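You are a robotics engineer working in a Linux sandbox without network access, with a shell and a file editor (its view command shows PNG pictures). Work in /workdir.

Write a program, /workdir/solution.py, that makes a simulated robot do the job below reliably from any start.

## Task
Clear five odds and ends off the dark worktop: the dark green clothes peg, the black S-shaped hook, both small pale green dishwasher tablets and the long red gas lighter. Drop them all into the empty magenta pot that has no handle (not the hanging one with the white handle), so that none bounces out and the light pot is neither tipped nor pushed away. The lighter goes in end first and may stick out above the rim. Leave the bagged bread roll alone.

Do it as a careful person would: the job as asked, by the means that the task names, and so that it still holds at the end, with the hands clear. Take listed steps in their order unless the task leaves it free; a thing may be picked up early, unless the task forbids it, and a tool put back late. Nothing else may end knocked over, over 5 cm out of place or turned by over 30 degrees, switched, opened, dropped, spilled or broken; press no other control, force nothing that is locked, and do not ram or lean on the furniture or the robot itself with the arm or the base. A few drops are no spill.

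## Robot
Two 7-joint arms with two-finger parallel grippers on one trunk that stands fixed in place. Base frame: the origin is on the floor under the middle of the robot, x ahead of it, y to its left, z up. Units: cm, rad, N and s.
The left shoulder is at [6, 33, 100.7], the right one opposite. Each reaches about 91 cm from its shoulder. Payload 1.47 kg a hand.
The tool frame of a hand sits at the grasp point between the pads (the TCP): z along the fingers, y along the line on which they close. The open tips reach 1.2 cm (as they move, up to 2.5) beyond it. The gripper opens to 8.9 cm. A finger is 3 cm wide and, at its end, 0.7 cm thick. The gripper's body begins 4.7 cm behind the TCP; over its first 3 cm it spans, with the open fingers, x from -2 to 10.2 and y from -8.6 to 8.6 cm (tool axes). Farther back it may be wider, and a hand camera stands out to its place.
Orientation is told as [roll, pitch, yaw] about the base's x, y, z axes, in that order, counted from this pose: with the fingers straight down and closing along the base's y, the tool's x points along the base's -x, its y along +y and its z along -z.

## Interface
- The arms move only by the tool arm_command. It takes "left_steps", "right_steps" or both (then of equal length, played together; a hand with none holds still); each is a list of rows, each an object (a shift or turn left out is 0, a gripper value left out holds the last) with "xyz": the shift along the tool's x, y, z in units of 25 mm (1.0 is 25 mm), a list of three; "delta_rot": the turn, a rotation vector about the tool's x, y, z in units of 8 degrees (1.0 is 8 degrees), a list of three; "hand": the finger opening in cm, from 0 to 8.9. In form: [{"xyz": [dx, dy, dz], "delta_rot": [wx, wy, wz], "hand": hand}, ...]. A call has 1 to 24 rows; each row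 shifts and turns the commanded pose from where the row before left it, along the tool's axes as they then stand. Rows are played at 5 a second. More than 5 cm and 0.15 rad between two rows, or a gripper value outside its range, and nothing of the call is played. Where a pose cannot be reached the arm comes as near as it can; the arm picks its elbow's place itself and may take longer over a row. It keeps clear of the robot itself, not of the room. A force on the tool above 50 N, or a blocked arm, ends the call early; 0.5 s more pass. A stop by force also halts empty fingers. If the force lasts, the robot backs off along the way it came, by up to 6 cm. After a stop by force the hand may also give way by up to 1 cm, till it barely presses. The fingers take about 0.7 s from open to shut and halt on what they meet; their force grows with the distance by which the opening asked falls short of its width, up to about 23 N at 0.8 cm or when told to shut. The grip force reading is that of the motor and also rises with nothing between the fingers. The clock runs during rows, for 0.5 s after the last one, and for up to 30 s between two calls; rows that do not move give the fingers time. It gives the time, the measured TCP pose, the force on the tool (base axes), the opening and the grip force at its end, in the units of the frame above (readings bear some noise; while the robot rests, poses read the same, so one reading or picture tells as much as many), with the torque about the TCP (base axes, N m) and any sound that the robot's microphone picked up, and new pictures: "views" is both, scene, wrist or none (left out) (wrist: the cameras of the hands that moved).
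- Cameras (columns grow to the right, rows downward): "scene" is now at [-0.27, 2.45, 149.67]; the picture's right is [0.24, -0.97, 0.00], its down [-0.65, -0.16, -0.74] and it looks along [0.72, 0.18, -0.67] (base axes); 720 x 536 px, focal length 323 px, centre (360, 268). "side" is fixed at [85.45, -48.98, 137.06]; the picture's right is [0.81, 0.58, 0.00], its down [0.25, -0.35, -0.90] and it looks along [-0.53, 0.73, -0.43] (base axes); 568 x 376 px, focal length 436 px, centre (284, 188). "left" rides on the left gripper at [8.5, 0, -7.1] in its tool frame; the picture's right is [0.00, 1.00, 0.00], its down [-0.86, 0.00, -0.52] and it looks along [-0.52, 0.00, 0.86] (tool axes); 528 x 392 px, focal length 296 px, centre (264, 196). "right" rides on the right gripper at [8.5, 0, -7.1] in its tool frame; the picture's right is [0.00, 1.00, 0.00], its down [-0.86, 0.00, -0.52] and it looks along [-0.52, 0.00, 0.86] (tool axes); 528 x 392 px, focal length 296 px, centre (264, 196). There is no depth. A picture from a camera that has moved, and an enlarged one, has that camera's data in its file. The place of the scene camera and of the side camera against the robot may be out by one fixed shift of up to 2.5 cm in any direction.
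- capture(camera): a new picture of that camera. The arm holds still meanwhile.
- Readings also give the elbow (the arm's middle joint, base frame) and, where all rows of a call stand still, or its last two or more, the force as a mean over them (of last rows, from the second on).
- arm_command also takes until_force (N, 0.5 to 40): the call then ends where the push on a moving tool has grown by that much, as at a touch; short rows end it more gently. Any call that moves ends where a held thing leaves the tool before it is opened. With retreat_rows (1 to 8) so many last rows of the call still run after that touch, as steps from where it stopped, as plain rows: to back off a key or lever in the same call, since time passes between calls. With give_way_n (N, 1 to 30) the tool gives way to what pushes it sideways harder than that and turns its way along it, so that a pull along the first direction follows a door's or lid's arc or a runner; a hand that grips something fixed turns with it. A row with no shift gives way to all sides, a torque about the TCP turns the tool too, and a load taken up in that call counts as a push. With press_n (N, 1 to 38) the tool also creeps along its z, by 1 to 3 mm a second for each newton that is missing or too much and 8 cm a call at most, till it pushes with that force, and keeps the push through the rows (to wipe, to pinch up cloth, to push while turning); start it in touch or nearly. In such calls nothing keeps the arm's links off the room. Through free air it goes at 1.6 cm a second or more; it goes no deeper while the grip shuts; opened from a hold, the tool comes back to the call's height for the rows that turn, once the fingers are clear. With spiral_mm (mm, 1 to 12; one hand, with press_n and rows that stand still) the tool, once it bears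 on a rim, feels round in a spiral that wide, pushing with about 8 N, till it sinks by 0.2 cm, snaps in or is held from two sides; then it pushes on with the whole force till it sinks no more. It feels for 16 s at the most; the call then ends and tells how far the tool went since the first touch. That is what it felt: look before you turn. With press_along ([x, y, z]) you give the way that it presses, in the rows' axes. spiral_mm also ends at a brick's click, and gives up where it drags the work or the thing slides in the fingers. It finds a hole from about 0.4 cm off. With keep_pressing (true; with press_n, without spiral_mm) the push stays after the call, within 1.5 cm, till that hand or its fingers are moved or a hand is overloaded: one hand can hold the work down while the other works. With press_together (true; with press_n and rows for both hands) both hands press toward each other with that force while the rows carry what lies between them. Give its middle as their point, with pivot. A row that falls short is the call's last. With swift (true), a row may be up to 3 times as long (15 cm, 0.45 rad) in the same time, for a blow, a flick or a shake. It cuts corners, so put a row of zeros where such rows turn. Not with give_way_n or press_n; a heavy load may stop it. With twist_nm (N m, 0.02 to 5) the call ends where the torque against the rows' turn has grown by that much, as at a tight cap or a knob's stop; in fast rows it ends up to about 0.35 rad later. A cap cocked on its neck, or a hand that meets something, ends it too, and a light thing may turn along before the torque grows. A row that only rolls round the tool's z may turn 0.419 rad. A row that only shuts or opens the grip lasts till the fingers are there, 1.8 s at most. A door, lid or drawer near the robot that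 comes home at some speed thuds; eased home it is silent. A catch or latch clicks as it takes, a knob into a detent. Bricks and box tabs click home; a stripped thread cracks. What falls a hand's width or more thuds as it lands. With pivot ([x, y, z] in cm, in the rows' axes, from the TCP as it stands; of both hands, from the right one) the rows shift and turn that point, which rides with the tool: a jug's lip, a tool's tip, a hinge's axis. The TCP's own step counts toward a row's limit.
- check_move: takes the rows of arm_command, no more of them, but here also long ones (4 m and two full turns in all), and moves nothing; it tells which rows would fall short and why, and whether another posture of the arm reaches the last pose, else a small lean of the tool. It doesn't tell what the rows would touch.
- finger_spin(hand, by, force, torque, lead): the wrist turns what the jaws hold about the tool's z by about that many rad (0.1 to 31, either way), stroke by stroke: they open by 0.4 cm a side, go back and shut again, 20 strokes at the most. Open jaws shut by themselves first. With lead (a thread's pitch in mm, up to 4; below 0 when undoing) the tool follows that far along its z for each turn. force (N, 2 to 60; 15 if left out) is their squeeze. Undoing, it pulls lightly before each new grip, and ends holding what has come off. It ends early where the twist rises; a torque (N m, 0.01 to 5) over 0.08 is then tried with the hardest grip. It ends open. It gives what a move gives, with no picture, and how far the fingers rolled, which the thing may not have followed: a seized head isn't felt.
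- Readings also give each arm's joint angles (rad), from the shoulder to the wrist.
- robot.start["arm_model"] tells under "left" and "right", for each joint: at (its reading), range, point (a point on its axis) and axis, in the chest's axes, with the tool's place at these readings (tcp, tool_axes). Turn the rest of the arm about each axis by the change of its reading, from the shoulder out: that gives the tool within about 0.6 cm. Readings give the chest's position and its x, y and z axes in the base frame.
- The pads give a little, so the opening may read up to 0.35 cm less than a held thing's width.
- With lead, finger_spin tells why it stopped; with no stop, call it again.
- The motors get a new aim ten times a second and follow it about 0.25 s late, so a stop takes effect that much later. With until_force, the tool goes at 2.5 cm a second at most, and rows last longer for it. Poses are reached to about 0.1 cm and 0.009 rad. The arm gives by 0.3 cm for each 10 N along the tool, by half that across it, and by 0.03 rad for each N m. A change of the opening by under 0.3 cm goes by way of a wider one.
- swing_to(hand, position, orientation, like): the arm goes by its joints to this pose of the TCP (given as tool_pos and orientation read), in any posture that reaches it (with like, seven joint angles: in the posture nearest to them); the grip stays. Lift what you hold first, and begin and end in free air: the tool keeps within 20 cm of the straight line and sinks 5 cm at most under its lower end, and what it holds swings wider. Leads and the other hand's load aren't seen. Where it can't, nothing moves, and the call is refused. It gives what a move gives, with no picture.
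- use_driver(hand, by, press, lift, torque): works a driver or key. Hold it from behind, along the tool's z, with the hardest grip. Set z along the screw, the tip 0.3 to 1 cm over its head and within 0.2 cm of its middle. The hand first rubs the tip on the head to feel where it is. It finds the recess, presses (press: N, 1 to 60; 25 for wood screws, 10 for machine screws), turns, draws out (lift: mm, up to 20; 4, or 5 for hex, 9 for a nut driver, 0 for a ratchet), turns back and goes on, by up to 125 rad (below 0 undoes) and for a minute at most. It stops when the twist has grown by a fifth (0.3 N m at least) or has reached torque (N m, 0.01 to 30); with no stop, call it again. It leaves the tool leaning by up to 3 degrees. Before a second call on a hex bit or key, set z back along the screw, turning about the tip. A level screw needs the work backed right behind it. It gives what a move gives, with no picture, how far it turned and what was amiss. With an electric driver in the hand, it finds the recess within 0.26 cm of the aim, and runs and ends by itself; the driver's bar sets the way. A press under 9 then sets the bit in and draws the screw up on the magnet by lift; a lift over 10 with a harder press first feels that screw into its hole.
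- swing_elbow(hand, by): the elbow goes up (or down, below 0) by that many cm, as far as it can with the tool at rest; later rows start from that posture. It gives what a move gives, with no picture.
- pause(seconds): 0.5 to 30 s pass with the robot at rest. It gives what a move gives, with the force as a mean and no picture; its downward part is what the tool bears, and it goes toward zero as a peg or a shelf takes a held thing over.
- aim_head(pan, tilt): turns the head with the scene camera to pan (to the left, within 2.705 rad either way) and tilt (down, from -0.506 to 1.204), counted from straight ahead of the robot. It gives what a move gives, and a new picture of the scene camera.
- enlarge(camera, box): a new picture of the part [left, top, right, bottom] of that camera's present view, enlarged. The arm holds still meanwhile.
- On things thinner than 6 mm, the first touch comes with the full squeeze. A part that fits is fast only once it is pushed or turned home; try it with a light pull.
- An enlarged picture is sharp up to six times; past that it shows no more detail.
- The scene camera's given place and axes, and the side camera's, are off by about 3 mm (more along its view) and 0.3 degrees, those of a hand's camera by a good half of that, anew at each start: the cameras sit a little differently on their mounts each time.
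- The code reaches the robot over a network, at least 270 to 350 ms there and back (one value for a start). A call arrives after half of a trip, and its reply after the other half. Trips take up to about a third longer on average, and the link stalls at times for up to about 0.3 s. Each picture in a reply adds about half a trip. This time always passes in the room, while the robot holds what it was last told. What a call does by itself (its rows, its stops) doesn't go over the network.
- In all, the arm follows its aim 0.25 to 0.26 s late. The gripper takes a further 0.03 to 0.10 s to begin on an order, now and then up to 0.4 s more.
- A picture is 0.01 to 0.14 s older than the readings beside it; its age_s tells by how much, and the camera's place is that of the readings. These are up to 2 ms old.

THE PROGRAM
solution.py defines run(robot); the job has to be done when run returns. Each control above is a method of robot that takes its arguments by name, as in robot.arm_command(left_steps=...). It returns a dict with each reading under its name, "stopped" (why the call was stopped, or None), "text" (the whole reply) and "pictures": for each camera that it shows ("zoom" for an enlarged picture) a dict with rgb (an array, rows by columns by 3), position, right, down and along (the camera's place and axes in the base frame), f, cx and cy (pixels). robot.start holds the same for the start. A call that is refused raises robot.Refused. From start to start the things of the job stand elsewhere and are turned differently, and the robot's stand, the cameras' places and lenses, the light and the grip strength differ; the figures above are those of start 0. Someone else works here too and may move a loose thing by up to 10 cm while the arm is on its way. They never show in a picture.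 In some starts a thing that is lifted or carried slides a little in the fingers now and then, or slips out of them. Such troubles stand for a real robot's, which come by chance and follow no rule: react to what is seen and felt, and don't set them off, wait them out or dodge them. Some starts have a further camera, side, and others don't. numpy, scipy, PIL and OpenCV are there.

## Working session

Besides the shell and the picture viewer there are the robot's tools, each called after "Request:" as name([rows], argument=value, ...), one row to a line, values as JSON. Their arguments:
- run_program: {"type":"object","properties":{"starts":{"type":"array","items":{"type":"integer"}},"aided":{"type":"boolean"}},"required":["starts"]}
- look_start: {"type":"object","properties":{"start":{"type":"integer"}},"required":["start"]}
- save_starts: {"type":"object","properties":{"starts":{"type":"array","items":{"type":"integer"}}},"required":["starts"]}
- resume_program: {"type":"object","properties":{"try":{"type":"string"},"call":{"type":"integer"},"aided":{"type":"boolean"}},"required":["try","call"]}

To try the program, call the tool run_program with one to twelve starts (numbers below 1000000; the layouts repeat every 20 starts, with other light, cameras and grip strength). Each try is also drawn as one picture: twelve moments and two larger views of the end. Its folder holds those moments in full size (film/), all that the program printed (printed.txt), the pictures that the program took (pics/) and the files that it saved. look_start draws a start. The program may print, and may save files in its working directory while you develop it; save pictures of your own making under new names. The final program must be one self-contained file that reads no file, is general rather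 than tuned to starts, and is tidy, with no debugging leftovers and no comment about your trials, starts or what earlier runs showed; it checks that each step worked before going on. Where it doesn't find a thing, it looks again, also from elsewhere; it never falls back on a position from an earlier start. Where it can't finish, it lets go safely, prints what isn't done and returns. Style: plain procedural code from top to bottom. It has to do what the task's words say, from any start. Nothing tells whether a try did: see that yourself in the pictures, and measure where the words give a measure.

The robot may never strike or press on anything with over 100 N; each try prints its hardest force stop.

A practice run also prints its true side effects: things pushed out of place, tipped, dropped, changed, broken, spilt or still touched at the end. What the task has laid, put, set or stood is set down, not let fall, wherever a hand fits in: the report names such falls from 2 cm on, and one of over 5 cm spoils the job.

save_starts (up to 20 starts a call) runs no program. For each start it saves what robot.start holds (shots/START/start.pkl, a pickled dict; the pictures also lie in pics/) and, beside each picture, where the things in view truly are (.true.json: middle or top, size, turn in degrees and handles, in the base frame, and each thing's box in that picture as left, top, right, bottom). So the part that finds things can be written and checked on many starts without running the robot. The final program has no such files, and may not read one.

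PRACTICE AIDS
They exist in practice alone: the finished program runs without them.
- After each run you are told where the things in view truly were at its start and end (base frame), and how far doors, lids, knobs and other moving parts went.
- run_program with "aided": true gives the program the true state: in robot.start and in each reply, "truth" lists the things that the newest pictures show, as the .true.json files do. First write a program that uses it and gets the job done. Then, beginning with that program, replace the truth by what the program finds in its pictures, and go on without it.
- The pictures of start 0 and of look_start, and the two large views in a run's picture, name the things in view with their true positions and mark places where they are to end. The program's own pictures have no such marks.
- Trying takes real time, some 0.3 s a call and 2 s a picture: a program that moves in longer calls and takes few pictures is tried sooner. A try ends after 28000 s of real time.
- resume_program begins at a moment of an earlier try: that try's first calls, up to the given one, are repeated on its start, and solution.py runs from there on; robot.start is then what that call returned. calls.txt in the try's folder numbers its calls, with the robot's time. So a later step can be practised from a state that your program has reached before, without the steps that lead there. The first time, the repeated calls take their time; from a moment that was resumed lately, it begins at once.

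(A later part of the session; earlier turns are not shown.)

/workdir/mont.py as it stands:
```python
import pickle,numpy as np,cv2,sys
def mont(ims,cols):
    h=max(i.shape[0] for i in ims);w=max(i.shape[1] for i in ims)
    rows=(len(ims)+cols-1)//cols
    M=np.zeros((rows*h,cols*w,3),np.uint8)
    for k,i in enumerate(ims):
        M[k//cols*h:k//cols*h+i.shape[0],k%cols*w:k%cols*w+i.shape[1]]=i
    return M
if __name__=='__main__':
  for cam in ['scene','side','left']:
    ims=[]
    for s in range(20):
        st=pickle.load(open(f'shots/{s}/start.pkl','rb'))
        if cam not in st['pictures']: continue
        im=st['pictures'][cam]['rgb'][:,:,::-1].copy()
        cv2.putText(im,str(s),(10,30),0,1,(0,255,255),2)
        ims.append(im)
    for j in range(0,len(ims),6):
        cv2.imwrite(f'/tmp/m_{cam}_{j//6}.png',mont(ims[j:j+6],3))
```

View /tmp/m_scene_0.png

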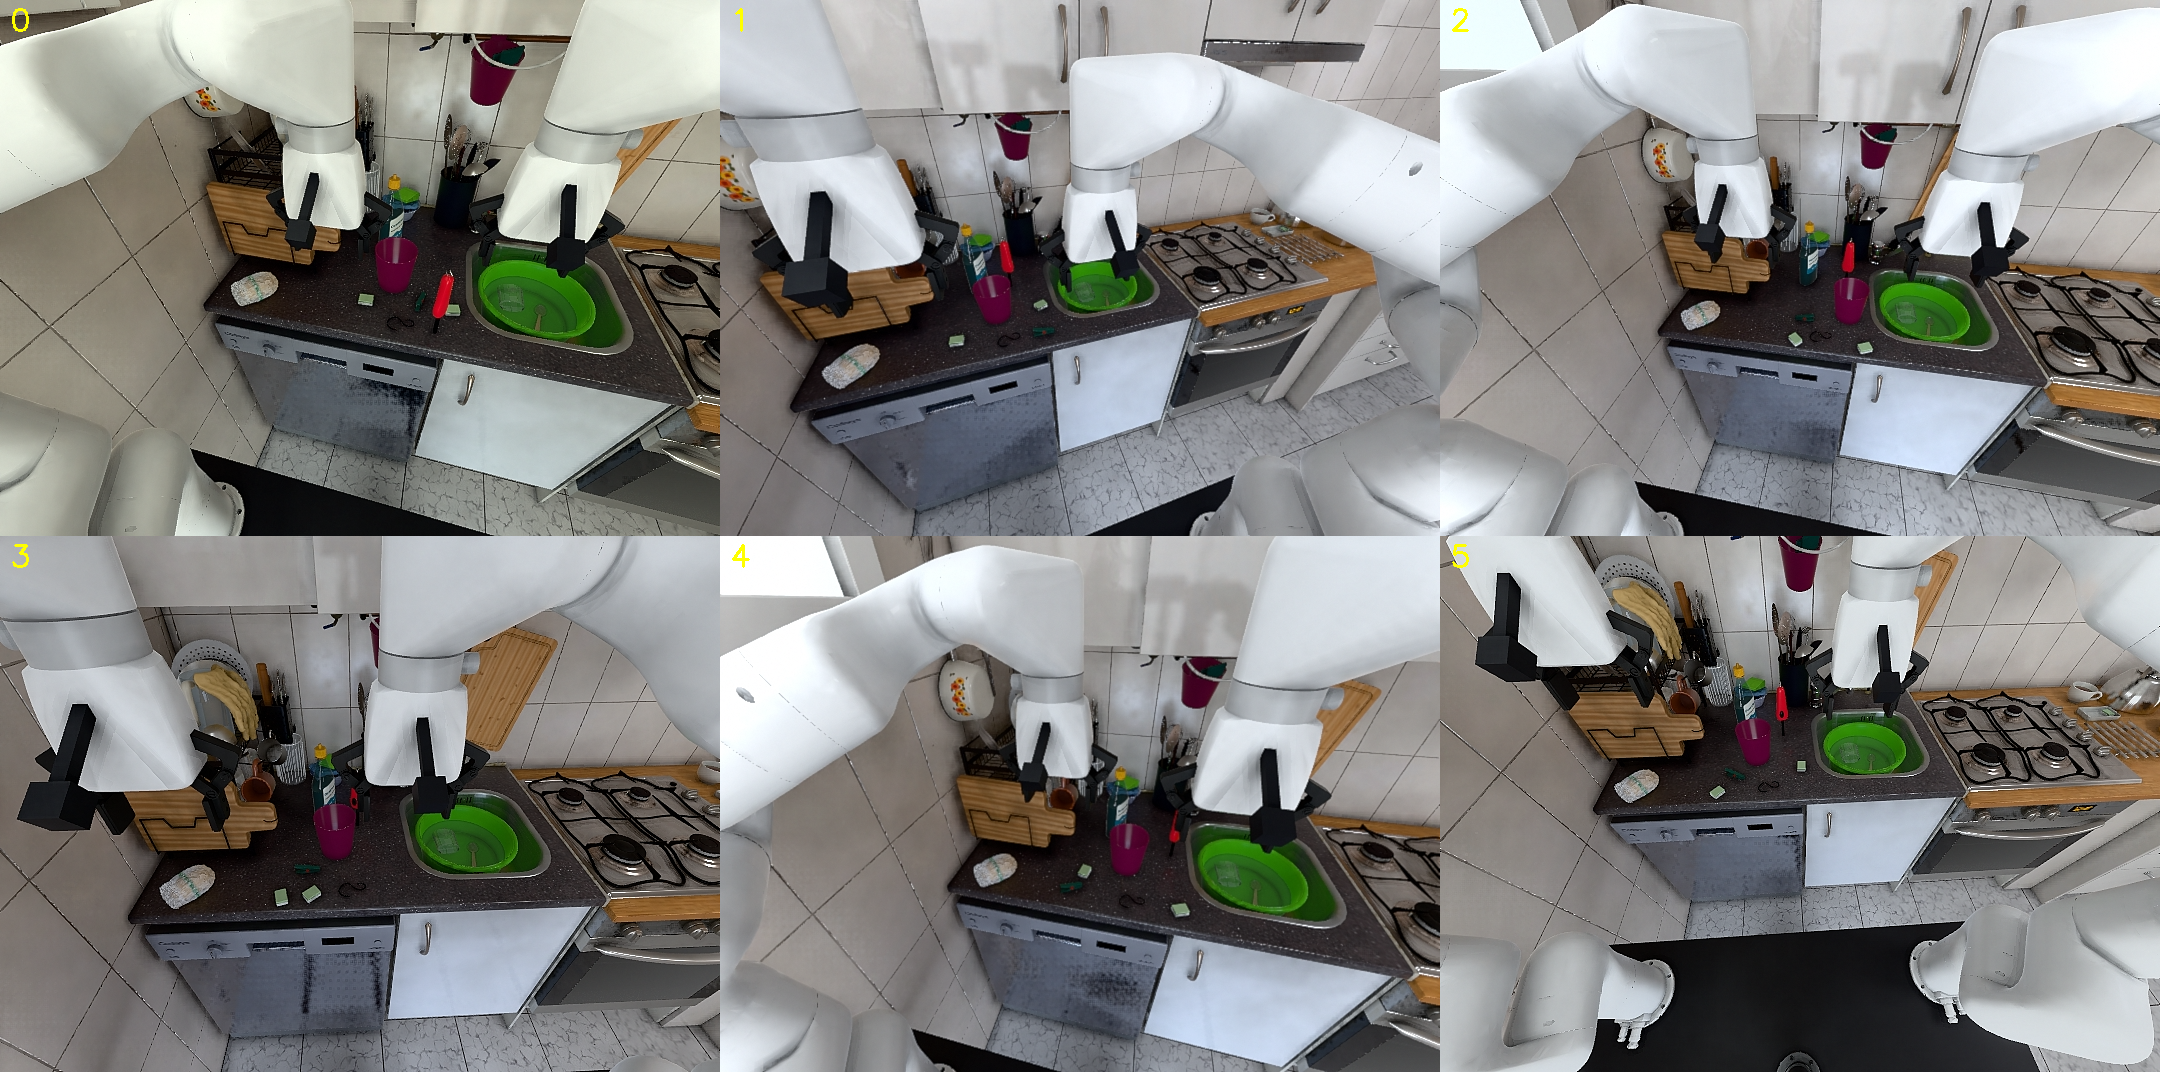

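View /tmp/m_side_0.png

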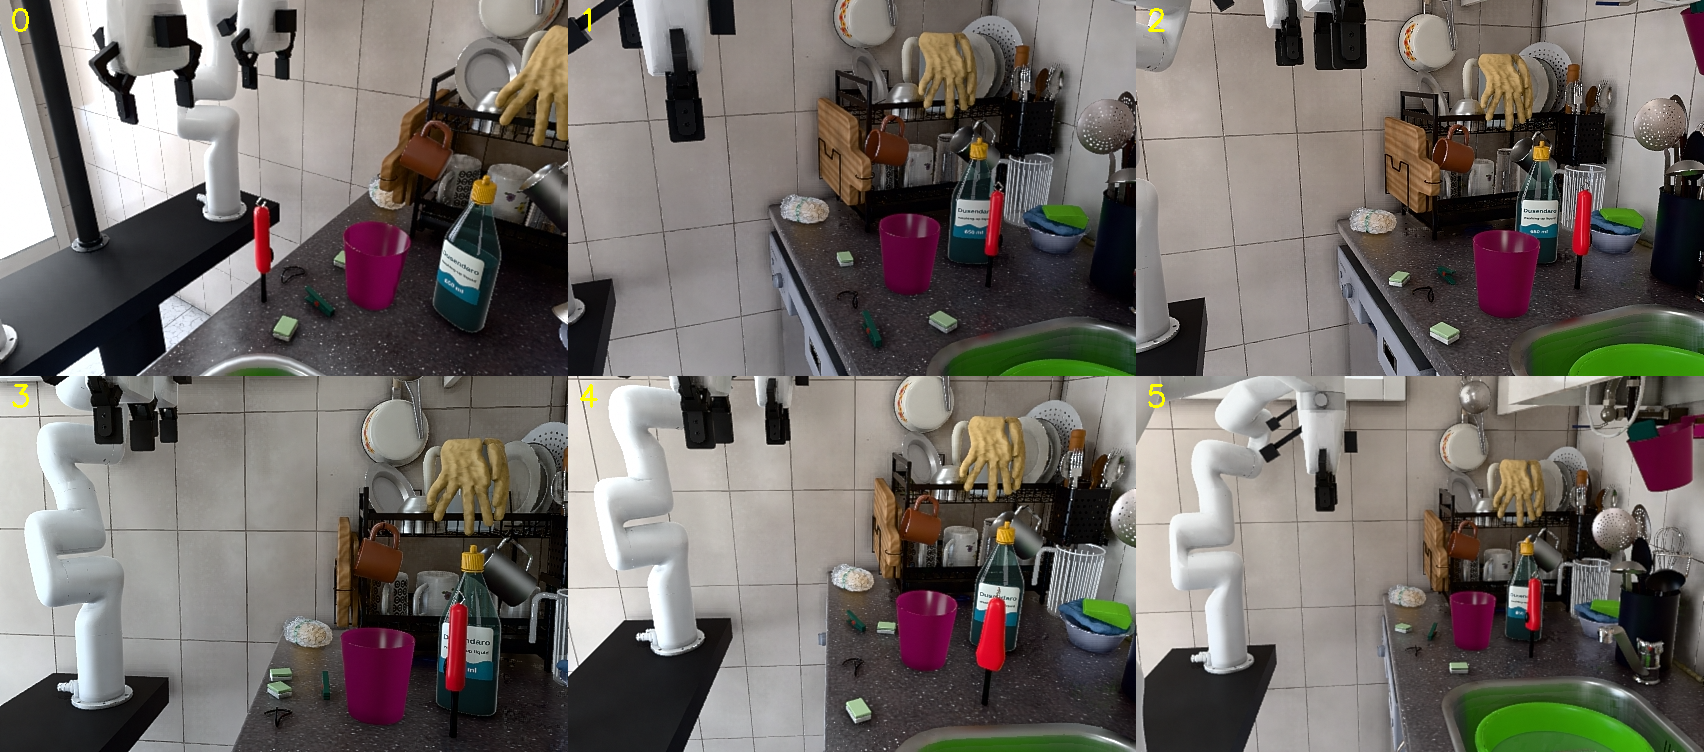

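View /tmp/m_left_0.png

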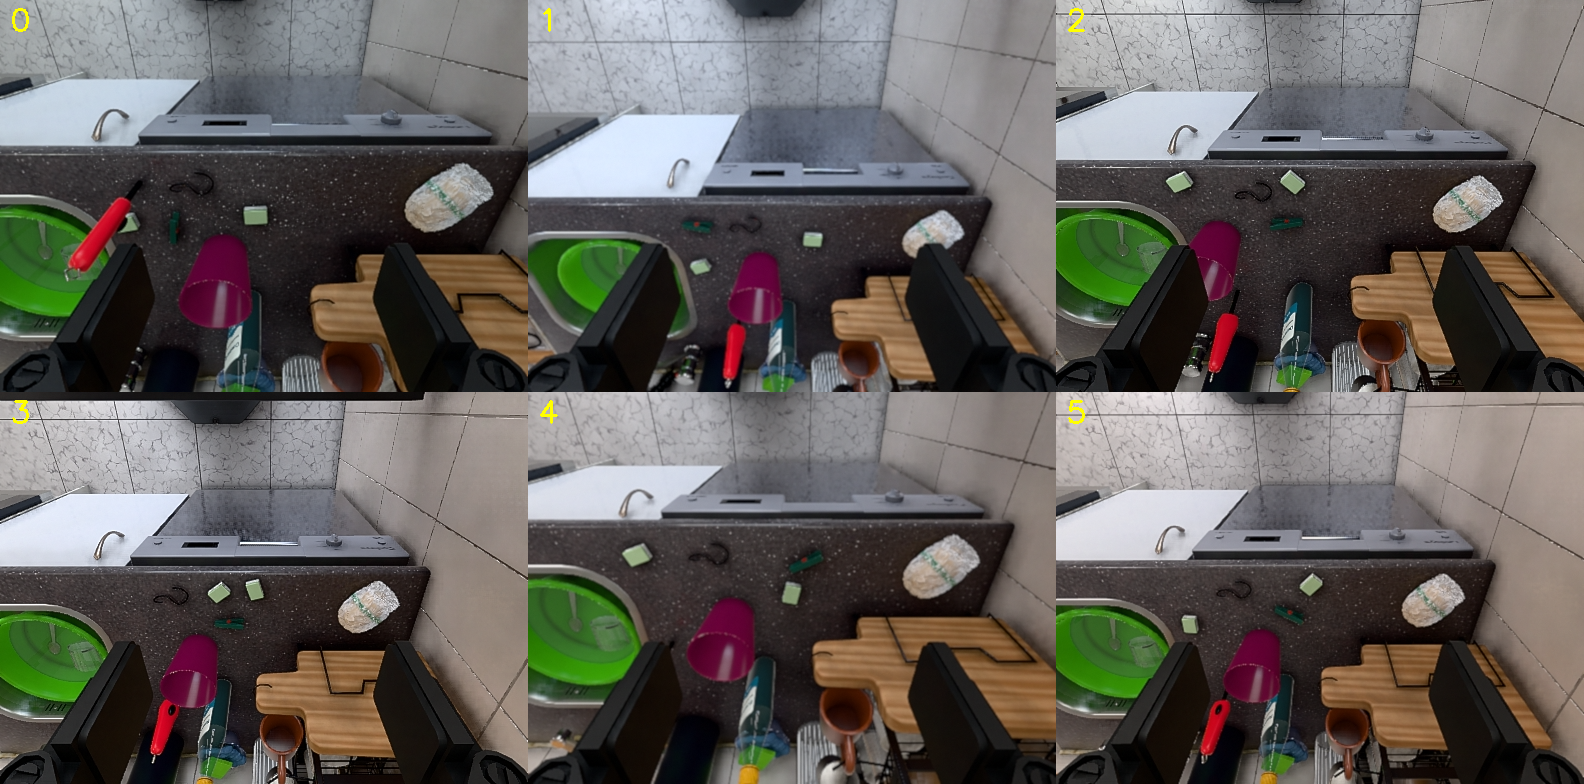

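```bash
cd /workdir; cat > solution.py <<'E'
import numpy as np
def proj(p,X):
    d=np.array(X)-p['position']; z=d@p['along']
    return p['cx']+p['f']*(d@p['right'])/z, p['cy']+p['f']*(d@p['down'])/z, z
def run(robot):
    s=robot.start
    print(s['truth'])
    r=robot.pause(seconds=5)
    print(r['text'])
    for t in s['truth']:
        if any(w in t['name'] for w in ['green peg','hook','gas lighter','pot']):
            for cam in ['side','scene','left']:
                u,v,z=proj(s['pictures'][cam],t['centre'])
                R=max(t['size'])*0.7*s['pictures'][cam]['f']/z
                try:
                    r=robot.enlarge(camera=cam,box=[int(u-R),int(v-R),int(u+R),int(v+R)])
                    print(t['name'],cam,r['text'][:300],{k:(v if k!='rgb' else v.shape) for k,v in r['pictures']['zoom'].items()})
                except robot.Refused as e: print('refused',e)
    print(robot.check_move(right_steps=[{'xyz':[-16,0,12]}]))
E
```

```text
(no output)
```

Request:
run_program(starts=[0], aided=true)

```text
start 0: the program ran to its end; ended at 12 s after 14 calls; force stops 0; side effects: none; picture: runs/002_start0/film.png
truly, at the start (base frame, cm): green peg middle [57.4, 1.2, 87.2], turned -12.0 degrees; magenta pot middle [63.0, 9.0, 92.3], turned -90.0 degrees; dishwasher tablet middle [54.7, 14.7, 87.2], turned 3.0 degrees; black S-hook middle [48.9, 5.2, 87.4], turned 1.0 degrees; dishwasher tablet middle [56.2, -6.6, 87.2], turned 12.0 degrees; red gas lighter middle [49.1, -3.0, 96.5], turned 146.0 degrees; lighter's button middle [50.1, -2.2, 95.8], slid to -0.0 (shut 0.0, open 0.3); terracotta mug middle [64.7, 26.0, 108.5], turned -2.0 degrees; wooden paddle board middle [58.2, 37.5, 103.2], turned -90.0 degrees; peg's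 jaw middle [57.6, 1.2, 88.0], turned to -0.0 degrees (shut 0.0, open 30.0); thin wooden board middle [60.4, 42.3, 101.8], turned -90.0 degrees; small steel bowl middle [72.5, 36.3, 114.7], turned -90.0 degrees; bread roll in a bag middle [50.7, 43.2, 88.8]; black and white mug middle [67.0, 37.2, 98.1], turned -102.0 degrees; steel plate middle [67.9, 46.8, 117.9], turned -128.0 degrees
truly, at the end (base frame, cm): green peg middle [57.4, 1.2, 87.2], turned -12.0 degrees; magenta pot middle [63.0, 9.0, 92.3], turned -90.0 degrees; dishwasher tablet middle [54.7, 14.7, 87.2], turned 3.0 degrees; black S-hook middle [48.9, 5.2, 87.4], turned 1.0 degrees; dishwasher tablet middle [56.2, -6.6, 87.2], turned 12.0 degrees; red gas lighter middle [49.1, -3.0, 96.5], turned 146.0 degrees; lighter's button middle [50.1, -2.2, 95.8], slid to -0.0 (shut 0.0, open 0.3); terracotta mug middle [64.7, 26.0, 108.5], turned -2.0 degrees; wooden paddle board middle [58.2, 37.5, 103.2], turned -90.0 degrees; peg's jaw middle [57.6, 1.2, 88.0], turned to -0.0 degrees (shut 0.0, open 30.0); thin wooden board middle [60.4, 42.3, 101.8], turned -90.0 degrees; small steel bowl middle [72.5, 36.3, 114.7], turned -90.0 degrees; bread roll in a bag middle [50.7, 43.2, 88.8]; black and white mug middle [67.0, 37.2, 98.1], turned -102.0 degrees; steel plate middle [67.9, 46.8, 117.9], turned -128.0 degrees
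truly, parts that move: lighter's button slides from 0 (shut) to 3 (open) mm: -0 at the start, -0 to -0 on the way, -0 at the end; peg's jaw turns from 0 (shut) to 30 (open) degrees: -0 at the start, -0 to -0 on the way, -0 at the end
] rad about the base axes)', 'right hand would fall short': 'row 1 (row 1: the arm is stretched; short by 6.4 cm and 0.0 rad; no clear posture reaches the last pose from here; it does with the tool turned by [0.367, -0.367, 0.0] rad about the base axes)', 'truth': [{'name': 'green peg', 'centre': [57.4, 1.2, 87.2], 'size': [6.0, 1.2, 1.4], 'yaw': -12.0, 'tilt': 0, 'foot_top_z': [86.5, 87.9]}, {'name': 'magenta pot', 'centre': [63.0, 9.0, 92.3], 'size': [10.6, 10.3, 11.5], 'yaw': -90.0, 'tilt': 0, 'foot_top_z': [86.5, 98.0]}, {'name': 'dishwasher tablet', 'centre': [54.7, 14.7, 87.2], 'size': [2.6, 3.6, 1.4], 'yaw': 3.0, 'tilt': 0, 'foot_top_z': [86.5, 87.9]}, {'name': 'black S-hook', 'centre': [48.9, 5.2, 87.4], 'size': [4.1, 2.9, 6.8], 'yaw': 1.0, 'tilt': 76, 'foot_top_z': [85.1, 89.8]}, {'name': 'dishwasher tablet', 'centre': [56.2, -6.6, 87.2], 'size': [2.6, 3.6, 1.4], 'yaw': 12.0, 'tilt': 0, 'foot_top_z': [86.5, 87.9]}, {'name': 'red gas lighter', 'centre': [49.1, -3.0, 96.5], 'size': [4.1, 2.1, 19.9], 'yaw': 146.0, 'tilt': 0, 'foot_top_z': [86.5, 106.4]}, {'name': "lighter's button", 'centre': [50.1, -2.2, 95.8], 'moves': 'slides', 'axis': [-0.56, -0.83, 0.0], 'now': -0.0, 'shut_open': [0.0, 0.3]}, {'name': 'terracotta mug', 'centre': [64.7, 26.0, 108.5], 'size': [10.5, 6.6, 7.0], 'yaw': -2.0, 'tilt': 74, 'foot_top_z': [102.4, 114.6], 'handles': [[65.5, 25.9, 113.0]]}, {'name': 'wooden paddle board', 'centre': [58.2, 37.5, 103.2], 'size': [31.0, 2.3, 19.0], 'yaw': -90.0, 'tilt': 0, 'foot_top_z': [93.6, 112.7]}, {'name': "peg's jaw", 'centre':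 [57.6, 1.2, 88.0], 'moves': 'turns', 'axis': [-0.2, -0.98, 0.0], 'pivot': [57.4, 1.2, 87.5], 'now': -0.0, 'shut_open': [0.0, 30.0]}, {'name': 'thin wooden board', 'centre': [60.4, 42.3, 101.8], 'size': [25.0, 1.0, 16.2], 'yaw': -90.0, 'tilt': 0, 'foot_top_z': [93.6, 109.9]}, {'name': 'small steel bowl', 'centre': [72.5, 36.3, 114.7], 'size': [9.4, 9.2, 6.8], 'yaw': -90.0, 'tilt': 180, 'foot_top_z': [111.3, 118.1]}, {'name': 'bread roll in a bag', 'centre': [50.7, 43.2, 88.8], 'corners': [[56.0, 41.3, 88.1], [48.6, 48.6, 88.7], [45.8, 44.8, 89.1], [52.4, 38.1, 88.7]], 'top_z': 91.5}, {'name': 'black and white mug', 'centre': [67.0, 37.2, 98.1], 'size': [11.3, 7.4, 9.2], 'yaw': -102.0, 'tilt': 180, 'foot_top_z': [93.5, 102.7], 'handles': [[66.0, 32.3, 97.5]]}, {'name': 'steel plate', 'centre': [67.9, 46.8, 117.9], 'size': [15.6, 15.6, 1.7], 'yaw': -128.0, 'tilt': 65, 'foot_top_z': [108.8, 126.9]}], 'pictures': {}}
```

```bash
cd /workdir; ls runs/002_start0 runs/002_start0/pics; cat runs/002_start0/calls.txt; cut -c1-500 runs/002_start0/printed.txt | sed -n 2,60p; python3 -c "
import glob,cv2
from mont import mont
ims=[cv2.resize(cv2.imread(f),(480,480)) for f in sorted(glob.glob('runs/002_start0/pics/*zoom*.png'))]
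cv2.imwrite('/tmp/a.png',mont(ims,3))"
```

```text
runs/002_start0:
calls.txt
film
film.png
pics
printed.txt
solution.py

runs/002_start0/pics:
000_left.json
000_left.png
000_right.json
000_right.png
000_scene.json
000_scene.png
000_side.json
000_side.png
003_zoom.json
003_zoom.png
004_zoom.json
004_zoom.png
005_zoom.json
005_zoom.png
006_zoom.json
006_zoom.png
007_zoom.json
007_zoom.png
008_zoom.json
008_zoom.png
009_zoom.json
009_zoom.png
010_zoom.json
010_zoom.png
011_zoom.json
011_zoom.png
012_zoom.json
012_zoom.png
013_zoom.json
013_zoom.png
014_zoom.json
014_zoom.png
1 5.7 s pause
2 6.0 s enlarge
3 6.5 s enlarge
4 7.0 s enlarge
5 7.4 s enlarge
6 7.9 s enlarge
7 8.4 s enlarge
8 8.9 s enlarge
9 9.4 s enlarge
10 9.8 s enlarge
11 10.4 s enlarge
12 10.8 s enlarge
13 11.3 s enlarge
14 11.8 s check_move
t: 5.7
left_tool_pos: [35.76, 15.97, 119.23]
left_orientation: [0.0, 0.0, 0.0]
left_ft_force: [-0.4, 0.1, 0.0]
left_mean force: [0.03, -0.1, 0.0]
left_moment: [-0.01, 0.01, 0.01]
left_finger_gap: 8.89
left_grasp_force: 0.1
left_joint angles: [1.127, -0.414, -0.421, 1.744, -0.168, 1.777, -2.436]
left_elbow: [4.82, 40.46, 129.47]
right_tool_pos: [37.68, -10.68, 119.96]
right_orientation: [0.0, 0.0, 0.0]
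right_ft_force: [0.6, 0.3, 0.4]
right_mean force: [0.07, 0.03, 0.02]
right_moment: [0.01, -0.01, 0.02]
right_finger_gap: 8.89
right_grasp_force: 0.1
right_joint angles: [0.806, -0.213, -0.157, 1.587, -0.033, 1.765, -2.496]
right_elbow: [5.68, -34.51, 130.24]
chest position: [-0.01, 0.02, 100.71]
chest axes: [[1.0, 0.0, 0.0], [0.0, 1.0, 0.0], [0.0, 0.0, 1.0]]
head pan, tilt: [0.241, 0.733]
green peg side 7.52 times; it has an f, cx and cy of its own {'position': array([ 85.45, -48.98, 137.06]), 'right': array([0.8127, 0.5826, 0.    ]), 'down': array([ 0.2503, -0.3492, -0.903 ]), 'along': array([-0.5261,  0.7339, -0.4296]), 'f': 3275.2, 'cx': -1.8, 'cy': -729.4, 'age_s': 0.097, 'rgb': (376, 568, 3)}
green peg scene 16.00 times; it has an f, cx and cy of its own {'position': array([ -0.27,   2.45, 149.67]), 'right': array([ 0.2389, -0.9711,  0.    ]), 'down': array([-0.6498, -0.1599, -0.7431]), 'along': array([ 0.7216,  0.1775, -0.6692]), 'f': 5165.3, 'cx': -560.0, 'cy': -292.0, 'age_s': 0.049, 'rgb': (536, 720, 3)}
green peg left 7.69 times; it has an f, cx and cy of its own {'position': array([ 27.24,  15.9 , 126.35]), 'right': array([-8.e-04,  1.e+00, -4.e-04]), 'down': array([0.8569, 0.0009, 0.5156]), 'along': array([ 0.5156,  0.    , -0.8569]), 'f': 2275.1, 'cx': 951.9, 'cy': -61.5, 'age_s': 0.043, 'rgb': (392, 528, 3)}
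magenta pot side 3.96 times; it has an f, cx and cy of its own {'position': array([ 85.45, -48.98, 137.06]), 'right': array([0.8127, 0.5826, 0.    ]), 'down': array([ 0.2503, -0.3492, -0.903 ]), 'along': array([-0.5261,  0.7339, -0.4296]), 'f': 1723.8, 'cx': -78.1, 'cy': -150.4, 'age_s': 0.087, 'rgb': (376, 568, 3)}
magenta pot scene 8.79 times; it has an f, cx and cy of its own {'position': array([ -0.27,   2.45, 149.67]), 'right': array([ 0.2389, -0.9711,  0.    ]), 'down': array([-0.6498, -0.1599, -0.7431]), 'along': array([ 0.7216,  0.1775, -0.6692]), 'f': 2836.7, 'cx': 74.4, 'cy': 254.8, 'age_s': 0.025, 'rgb': (536, 720, 3)}
magenta pot left 3.92 times; it has an f, cx and cy of its own {'position': array([ 27.24,  15.9 , 126.35]), 'right': array([-8.e-04,  1.e+00, -4.e-04]), 'down': array([0.8568, 0.0009, 0.5156]), 'along': array([ 5.156e-01,  1.000e-04, -8.568e-01]), 'f': 1160.3, 'cx': 434.5, 'cy': -121.5, 'age_s': 0.049, 'rgb': (392, 528, 3)}
black S-hook side 7.37 times; it has an f, cx and cy of its own {'position': array([ 85.45, -48.98, 137.06]), 'right': array([0.8127, 0.5826, 0.    ]), 'down': array([ 0.2503, -0.3492, -0.903 ]), 'along': array([-0.5261,  0.7339, -0.4296]), 'f': 3211.0, 'cx': 214.0, 'cy': -479.2, 'age_s': 0.126, 'rgb': (376, 568, 3)}
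black S-hook scene 13.40 times; it has an f, cx and cy of its own {'position': array([ -0.27,   2.45, 149.67]), 'right': array([ 0.2389, -0.9711,  0.    ]), 'down': array([-0.6498, -0.1599, -0.7431]), 'along': array([ 0.7216,  0.1775, -0.6692]), 'f': 4326.0, 'cx': -135.8, 'cy': -495.8, 'age_s': 0.042, 'rgb': (536, 720, 3)}
black S-hook left 6.22 times; it has an f, cx and cy of its own {'position': array([ 27.24,  15.9 , 126.35]), 'right': array([-8.e-04,  1.e+00, -4.e-04]), 'down': array([0.8568, 0.0009, 0.5156]), 'along': array([ 5.156e-01,  1.000e-04, -8.568e-01]), 'f': 1841.8, 'cx': 708.9, 'cy': 261.3, 'age_s': 0.042, 'rgb': (392, 528, 3)}
red gas lighter side 2.17 times; it has an f, cx and cy of its own {'position': array([ 85.45, -48.98, 137.06]), 'right': array([0.8127, 0.5826, 0.    ]), 'down': array([ 0.2503, -0.3492, -0.903 ]), 'along': array([-0.5261,  0.7339, -0.4296]), 'f': 946.6, 'cx': 322.0, 'cy': 34.8, 'age_s': 0.103, 'rgb': (376, 568, 3)}
red gas lighter scene 4.19 times; it has an f, cx and cy of its own {'position': array([ -0.27,   2.45, 149.67]), 'right': array([ 0.2389, -0.9711,  0.    ]), 'down': array([-0.6498, -0.1599, -0.7431]), 'along': array([ 0.7216,  0.1775, -0.6692]), 'f': 1351.9, 'cx': 33.4, 'cy': 108.9, 'age_s': 0.021, 'rgb': (536, 720, 3)}
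red gas lighter left 1.75 times; it has an f, cx and cy of its own {'position': array([ 27.24,  15.9 , 126.35]), 'right': array([-8.e-04,  1.e+00, -4.e-04]), 'down': array([0.8568, 0.0009, 0.5156]), 'along': array([ 5.156e-01,  1.000e-04, -8.568e-01]), 'f': 518.0, 'cx': 462.0, 'cy': 150.5, 'age_s': 0.044, 'rgb': (392, 528, 3)}
{'stopped': None, 'text': 'right hand would fall short: row 1 (row 1: the arm is stretched; short by 6.4 cm and 0.0 rad; no clear posture reaches the last pose from here; it does with the tool turned by [0.367, -0.367, 0.0] rad about the base axes)', 'right hand would fall short': 'row 1 (row 1: the arm is stretched; short by 6.4 cm and 0.0 rad; no clear posture reaches the last pose from here; it does with the tool turned by [0.367, -0.367, 0.0] rad about the base axes)', 'truth': [{'name': 'gr
```

View /tmp/a.png

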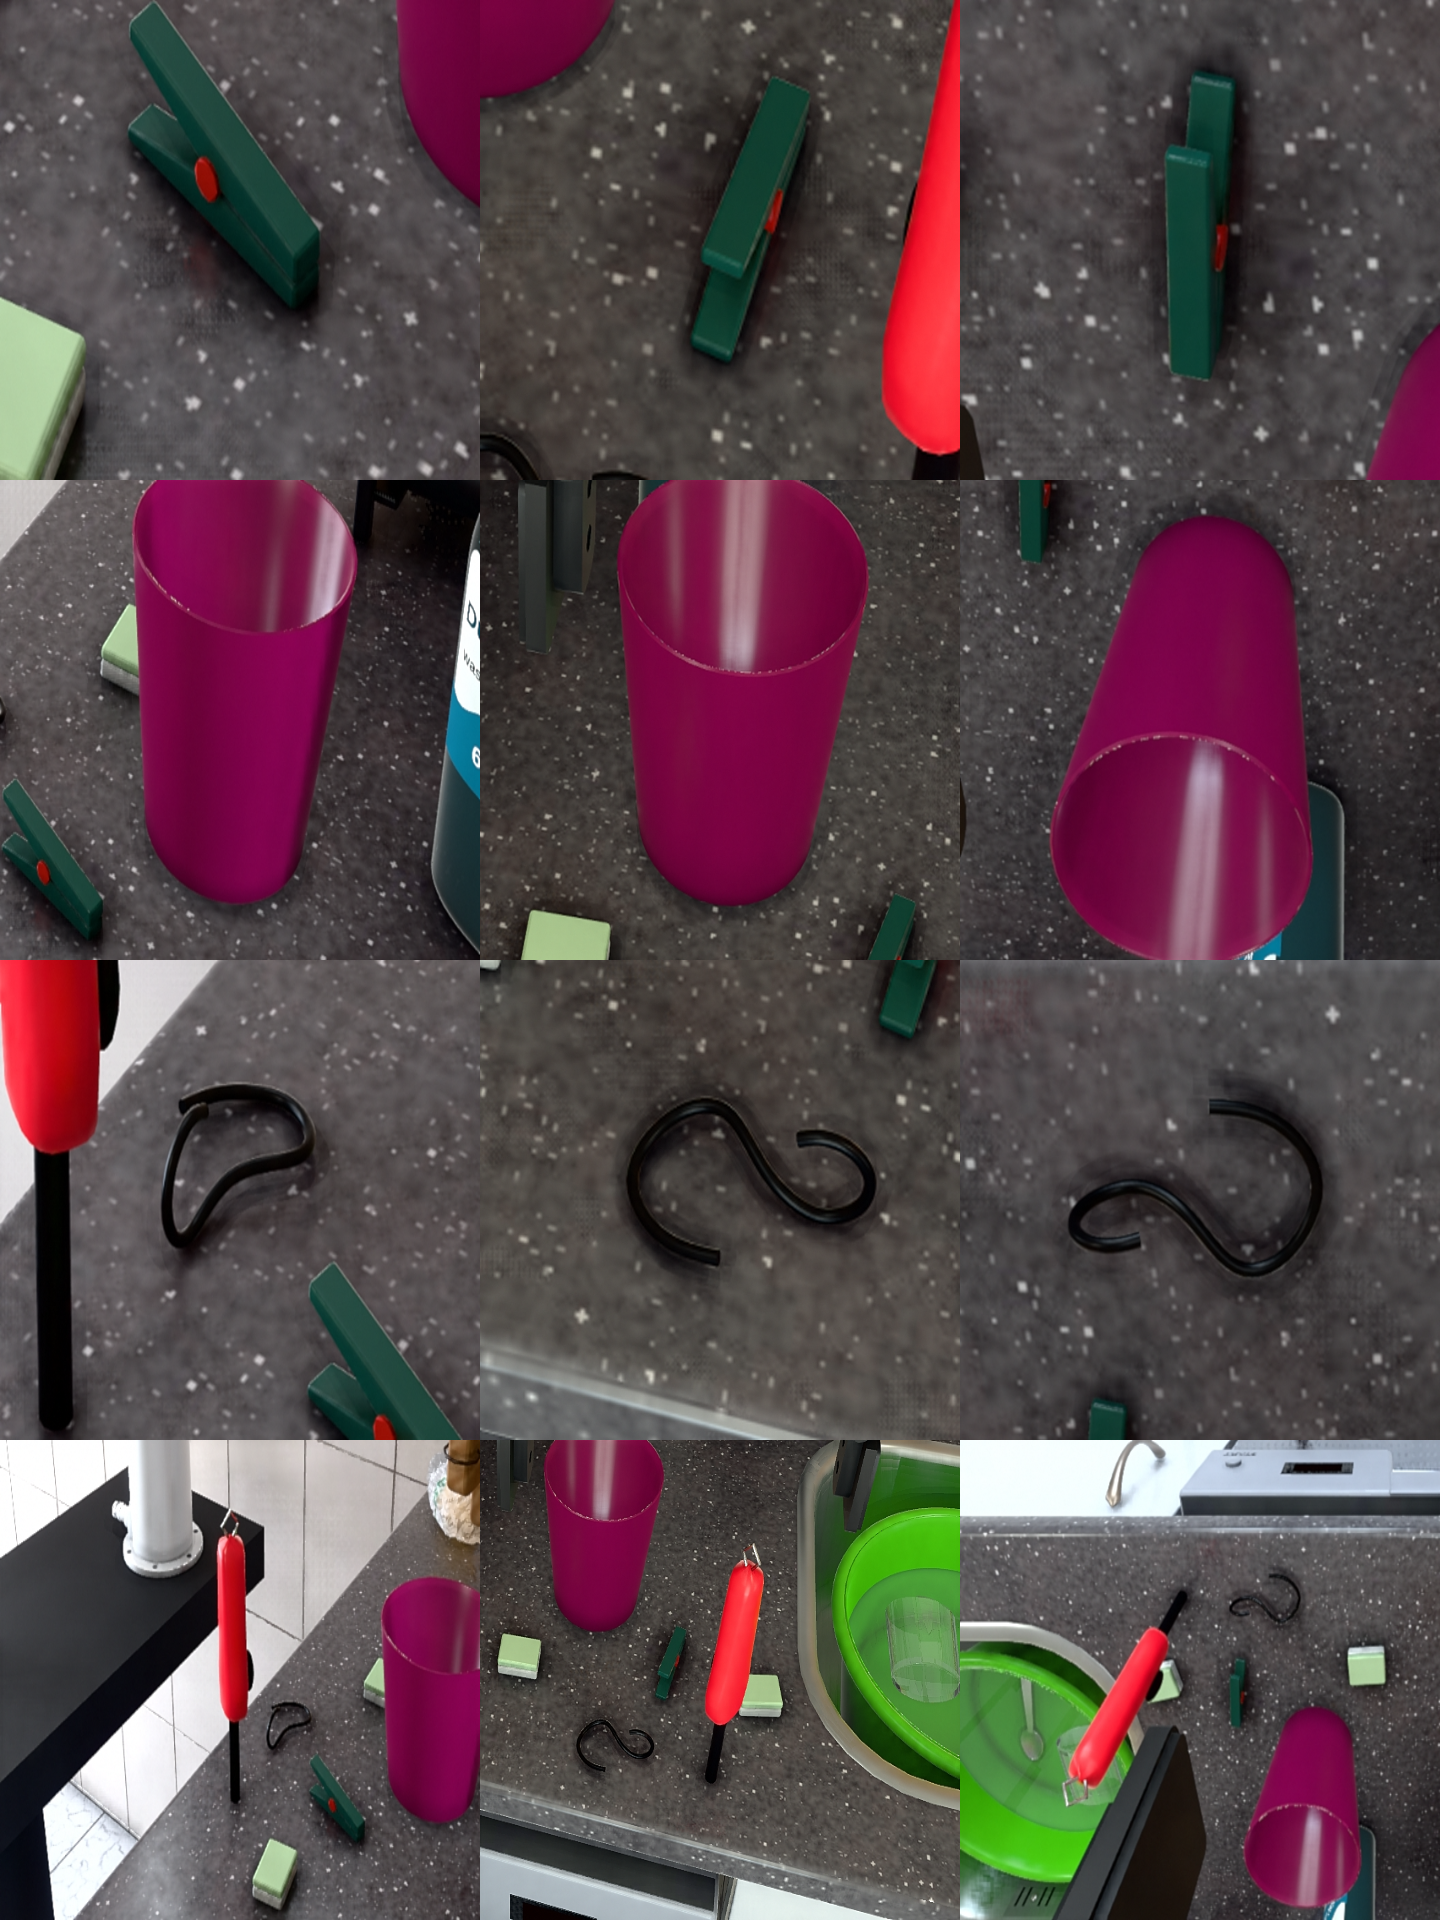

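```bash
cd /workdir; cat > lib0.py <<'E'
import numpy as np
from scipy.spatial.transform import Rotation as Rot
R0=np.diag([-1.,1,-1])
def pose(r,h): return np.array(r[h+'_tool_pos']), Rot.from_euler('xyz',r[h+'_orientation']).as_matrix()@R0
def ori(yaw,tilt=0,az=0):
    """yaw about vertical first, then lean the fingers by tilt toward azimuth az (deg)"""
    a=np.radians(az)
    return Rot.from_rotvec(np.radians(tilt)*np.array([np.sin(a),-np.cos(a),0])).as_matrix()@Rot.from_euler('z',yaw,degrees=True).as_matrix()@R0
def rows(p0,Ra,p1,Rb,step=4.0,rstep=0.13,hand=None):
    w=Rot.from_matrix(Ra.T@Rb).as_rotvec()
    n=int(max(1,np.ceil(np.linalg.norm(p1-p0)/step),np.ceil(np.linalg.norm(w)/rstep)))
    out=[];R=Ra
    for i in range(n):
        d={'xyz':(R.T@(p1-p0)/n/2.5).tolist(),'delta_rot':(w/n/np.radians(8)).tolist()}
        if hand is not None: d['hand']=hand
        out.append(d); R=R@Rot.from_rotvec(w/n).as_matrix()
    return out
S={}
def go(robot,h,p,R=None,step=4.0,hand=None,**kw):
    p0,Ra=pose(S['r'],h)
    if R is None: R=Ra
    rr=rows(p0,Ra,np.array(p,float),R,step,hand=hand)
    for i in range(0,len(rr),24):
        k=dict(kw)
        if i+24<len(rr): k.pop('views',None)
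        r=S['r']=robot.arm_command(**{h+'_steps':rr[i:i+24]},**k)
        if r['stopped']: break
    p2,R2=pose(r,h)
    print(h,'t',r['t'],'to',np.round(p,1),'err',np.round(p2-p,2),round(Rot.from_matrix(R2.T@R).magnitude(),3),'q',r[h+'_joint angles'],'el',r[h+'_elbow'],'gap',r[h+'_finger_gap'],'F',r[h+'_ft_force'],r['stopped'])
    return r
def grip(robot,h,g,n=1,**kw):
    r=S['r']=robot.arm_command(**{h+'_steps':[{'hand':g}]*n},**kw)
    print('grip',g,r[h+'_finger_gap'],r[h+'_grasp_force'],r[h+'_ft_force'],r['stopped'])
    return r
def proj(p,X):
    d=np.array(X)-p['position']; z=d@p['along']
    return p['cx']+p['f']*(d@p['right'])/z, p['cy']+p['f']*(d@p['down'])/z, z
E
cat lib0.py > solution.py; cat >> solution.py <<'E'
def run(robot):
    S['r']=robot.start
    go(robot,'left',[25,40,125],ori(0))
    for p,y,t,az in [([45,-30,125],40,20,40),([55,-30,122],60,25,60),([45,-15,125],30,20,30),([45,0,125],15,20,15),([45,0,115],15,35,15),([52,-10,128],20,0,20),([60,-15,122],10,10,10),([55,-30,125],0,20,0),([45,-20,130],0,60,0),([50,-40,130],45,60,45)]:
        go(robot,'right',p,ori(y,t,az),views='wrist')
        robot.enlarge(camera='right',box=[132,60,396,256])
    go(robot,'right',[25,-40,125],ori(0))
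    robot.aim_head(pan=0.1,tilt=0.55)
    robot.enlarge(camera='scene',box=[180,134,540,402])
    for p,y,t,az in [([40,30,125],-10,20,-10),([42,15,125],10,20,10),([48,12,128],10,0,10),([40,15,112],10,40,10)]:
        go(robot,'left',p,ori(y,t,az),views='wrist')
        robot.enlarge(camera='left',box=[132,60,396,256])
    go(robot,'left',[30,10,115],ori(0))
    go(robot,'left',[25,10,115],ori(-90))
    # look at the left hand with the right camera
    go(robot,'right',[25,-25,115],ori(90,50,90))
    for yaw in (-90,-180):
        go(robot,'left',[25,10,115],ori(yaw+0.01))
        for g in (8.9,5,3,0):
            grip(robot,'left',g)
            r=robot.capture(camera='right')
            u,v,z=proj(r['pictures']['right'],[25,10,123])
            h=13*296/z
            robot.enlarge(camera='right',box=[int(u-h*1.35),int(max(0,v-h)),int(u+h*1.35),int(v+h)])
E
```

```text
(no output)
```

Request:
run_program(starts=[0])

```text
start 0: the program crashed; ended at 58 s after 39 calls; force stops 0; side effects: none; picture: runs/003_start0/film.png
truly, at the start (base frame, cm): green peg middle [57.4, 1.2, 87.2], turned -12.0 degrees; magenta pot middle [63.0, 9.0, 92.3], turned -90.0 degrees; dishwasher tablet middle [54.7, 14.7, 87.2], turned 3.0 degrees; black S-hook middle [48.9, 5.2, 87.4], turned 1.0 degrees; dishwasher tablet middle [56.2, -6.6, 87.2], turned 12.0 degrees; red gas lighter middle [49.1, -3.0, 96.5], turned 146.0 degrees; lighter's button middle [50.1, -2.2, 95.8], slid to -0.0 (shut 0.0, open 0.3); terracotta mug middle [64.7, 26.0, 108.5], turned -2.0 degrees; wooden paddle board middle [58.2, 37.5, 103.2], turned -90.0 degrees; peg's jaw middle [57.6, 1.2, 88.0], turned to -0.0 degrees (shut 0.0, open 30.0); thin wooden board middle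 [60.4, 42.3, 101.8], turned -90.0 degrees; small steel bowl middle [72.5, 36.3, 114.7], turned -90.0 degrees; bread roll in a bag middle [50.7, 43.2, 88.8]; black and white mug middle [67.0, 37.2, 98.1], turned -102.0 degrees; steel plate middle [67.9, 46.8, 117.9], turned -128.0 degrees
truly, at the end (base frame, cm): green peg middle [57.4, 1.2, 87.2], turned -12.0 degrees; magenta pot middle [63.0, 9.0, 92.3], turned -90.0 degrees; dishwasher tablet middle [54.7, 14.7, 87.2], turned 3.0 degrees; black S-hook middle [48.9, 5.2, 87.4], turned 1.0 degrees; dishwasher tablet middle [56.2, -6.6, 87.2], turned 12.0 degrees; red gas lighter middle [49.1, -3.0, 96.5], turned 146.0 degrees; lighter's button middle [50.1, -2.2, 95.8], slid to -0.0 (shut 0.0, open 0.3); peg's jaw middle [57.6, 1.2, 88.0], turned to -0.0 degrees (shut 0.0, open 30.0); terracotta mug middle [64.7, 26.0, 108.5], turned -2.0 degrees
truly, parts that move: lighter's button slides from 0 (shut) to 3 (open) mm: -0 at the start, -0 to -0 on the way, -0 at the end; peg's jaw turns from 0 (shut) to 30 (open) degrees: -0 at the start, -0 to -0 on the way, -0 at the end; tap spout turns from 0 (shut) to 22 (open) degrees: 0 at the start, 0 to 0 on the way, 0 at the end; dishwasher start button slides from 0 (shut) to 3 (open) mm: -0 at the start, -0 to -0 on the way, -0 at the end; water stop cock turns from 0 (shut) to 90 (open) degrees: 90 at the start, 90 to 90 on the way, 90 at the end
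.084, -3.058] el [27.86, -53.52, 100.73] gap 8.89 F [-0.3, -0.3, 0.0] None
right t 32.8 to [ 25 -40 125] err [ 0.05 -0.12  0.14] 0.005 q [1.934, -1.18, -0.278, 1.581, -0.578, 2.662, -1.841] el [16.47, -55.71, 116.33] gap 8.89 F [-0.6, -0.1, 0.0] None
left t 37.1 to [ 40  30 125] err [-5.9  -6.84 -3.54] 0.314 q [1.004, -0.579, -0.354, 1.799, -0.255, 1.841, -2.562] el [1.15, 44.11, 128.1] gap 8.89 F [0.6, 0.8, -0.4] stopped in row 2 (left hand): the arm was blocked (forearm on something outside); the commanded pose is now the measured one
left t 39.1 to [ 42  15 125] err [-0.03 -0.1   0.11] 0.007 q [0.972, -0.344, -0.248, 1.634, -0.36, 1.616, -2.29] el [4.24, 37.91, 129.71] gap 8.89 F [0.0, -0.2, 0.2] None
left t 41.3 to [ 48  12 128] err [-0.22  0.05 -0.06] 0.014 q [0.578, 0.468, -0.333, 0.415, 0.192, 2.264, -2.576] el [21.92, 24.84, 124.81] gap 8.89 F [-0.9, 0.1, 1.1] None
left t 44.2 to [ 40  15 112] err [ 0.02  0.05 -0.01] 0.012 q [0.82, -0.677, -0.042, 2.4, -0.663, 1.08, -1.958] el [-3.51, 43.56, 126.69] gap 8.89 F [0.9, 0.7, -1.0] None
left t 46.9 to [ 30  10 115] err [-0.07 -0.08  0.13] 0.007 q [1.011, -0.457, -0.171, 1.941, -0.075, 1.648, -2.295] el [2.26, 40.62, 129.19] gap 8.89 F [0.1, -0.5, 0.2] None
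left t 50.4 to [ 25  10 115] err [ 0.1   0.06 -0.08] 0.006 q [2.334, -0.986, -0.677, 1.958, -0.6, 1.979, -3.058] el [23.64, 46.65, 120.2] gap 8.89 F [0.9, -0.4, 0.3] None
right t 54.7 to [ 25 -25 115] err [ 0.16 -0.02 -0.12] 0.002 q [3.012, -2.021, 0.344, 2.327, -0.855, 2.41, -2.592] el [34.15, -38.11, 92.64] gap 8.89 F [-0.5, 0.6, -0.1] None
left t 55.7 to [ 25  10 115] err [-0.06  0.02  0.07] 0.006 q [2.354, -1.004, -0.67, 1.958, -0.611, 1.988, -3.046] el [24.25, 46.49, 119.76] gap 8.89 F [0.2, 0.3, -0.2] None
grip 8.9 8.89 0.1 [-0.1, -0.7, 0.9] None
Traceback (most recent call last):
  File "solution.py", line 61, in run
    robot.enlarge(camera='right',box=[int(u-h*1.35),int(max(0,v-h)),int(u+h*1.35),int(v+h)])
    ~~~~~~~~~~~~~^^^^^^^^^^^^^^^^^^^^^^^^^^^^^^^^^^^^^^^^^^^^^^^^^^^^^^^^^^^^^^^^^^^^^^^^^^^
Refused: 399 is not a number from 0 to 392
```

```bash
cd /workdir; cat runs/003_start0/printed.txt | head -14; ls runs/003_start0/pics/*.png | xargs -n1 basename | tr '\n' ' '
```

```text
left t 1.4 to [ 25  40 125] err [  7.74 -17.57  -4.15] 0.007 q [1.079, -0.59, -0.394, 1.803, -0.23, 1.881, -2.47] el [2.16, 44.87, 127.74] gap 8.89 F [-0.3, 0.3, 0.3] stopped in row 4 (left hand): the arm was blocked (forearm on something outside); the commanded pose is now the measured one
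right t 4.2 to [ 45 -30 125] err [-0.11  0.04  0.17] 0.004 q [1.735, -0.962, -0.703, 1.62, -0.763, 1.864, -3.058] el [12.84, -53.77, 120.63] gap 8.89 F [-0.1, 0.5, -0.2] None
right t 7.0 to [ 55 -30 122] err [-3.97 -0.06  1.08] 0.145 q [2.58, -1.442, -0.26, 1.464, -1.573, 2.482, -3.061] el [30.51, -46.98, 109.37] gap 8.89 F [-0.1, 0.1, 1.0] None
right t 9.4 to [ 45 -15 125] err [ 0.01  0.03 -0.04] 0.005 q [2.74, -1.23, -0.478, 1.524, -1.445, 2.389, -2.372] el [30.89, -41.03, 114.75] gap 8.89 F [0.4, 0.6, -1.5] None
right t 11.8 to [ 45   0 125] err [-0.16  0.01  0.19] 0.008 q [2.918, -0.843, -0.986, 1.239, -1.272, 2.059, -2.135] el [26.6, -33.26, 122.57] gap 8.89 F [-0.2, 0.1, -0.2] None
right t 13.9 to [ 45   0 115] err [-0.09 -0.02  0.01] 0.004 q [2.62, -1.103, -0.908, 1.925, -1.48, 1.801, -1.887] el [29.39, -41.55, 116.66] gap 8.89 F [0.3, 0.5, -0.6] None
right t 16.4 to [ 52 -10 128] err [-1.25  1.83 -2.48] 0.111 q [3.056, -0.73, -1.307, 0.719, -1.14, 2.222, -2.576] el [24.89, -29.34, 123.45] gap 8.89 F [-0.1, 0.7, 0.6] None
right t 19.4 to [ 60 -15 122] err [0.03 0.13 0.06] 0.004 q [2.909, -0.813, -1.358, 0.75, -1.22, 2.075, -2.615] el [26.99, -32.41, 121.95] gap 8.89 F [0.8, 0.8, -0.4] None
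right t 22.1 to [ 55 -30 125] err [-0.03 -0.07  0.09] 0.006 q [2.133, -0.913, -0.881, 1.361, -1.171, 1.986, -2.442] el [20.7, -48.71, 121.12] gap 8.89 F [0.0, -0.3, 0.4] None
right t 25.6 to [ 45 -20 130] err [ 0.07 -0.02 -0.02] 0.005 q [1.873, -1.061, -0.464, 2.119, -1.484, 1.674, -2.007] el [15.32, -54.48, 119.3] gap 8.89 F [-0.3, -0.5, -0.9] None
right t 29.4 to [ 50 -40 130] err [-0.3   0.79 -0.11] 0.035 q [2.381, -1.74, -0.012, 1.812, -1.592, 2.084, -3.058] el [27.86, -53.52, 100.73] gap 8.89 F [-0.3, -0.3, 0.0] None
right t 32.8 to [ 25 -40 125] err [ 0.05 -0.12  0.14] 0.005 q [1.934, -1.18, -0.278, 1.581, -0.578, 2.662, -1.841] el [16.47, -55.71, 116.33] gap 8.89 F [-0.6, -0.1, 0.0] None
left t 37.1 to [ 40  30 125] err [-5.9  -6.84 -3.54] 0.314 q [1.004, -0.579, -0.354, 1.799, -0.255, 1.841, -2.562] el [1.15, 44.11, 128.1] gap 8.89 F [0.6, 0.8, -0.4] stopped in row 2 (left hand): the arm was blocked (forearm on something outside); the commanded pose is now the measured one
left t 39.1 to [ 42  15 125] err [-0.03 -0.1   0.11] 0.007 q [0.972, -0.344, -0.248, 1.634, -0.36, 1.616, -2.29] el [4.24, 37.91, 129.71] gap 8.89 F [0.0, -0.2, 0.2] None
000_left.png 000_right.png 000_scene.png 000_side.png 002_right.png 003_zoom.png 004_right.png 006_zoom.png 007_right.png 008_zoom.png 009_right.png 010_zoom.png 011_right.png 013_zoom.png 014_right.png 015_zoom.png 016_right.png 018_zoom.png 019_right.png 020_zoom.png 021_right.png 023_zoom.png 024_right.png 025_zoom.png 028_scene.png 029_zoom.png 030_left.png 031_zoom.png 032_left.png 033_zoom.png 035_left.png 036_zoom.png 037_left.png 038_zoom.png 046_right.png 
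```

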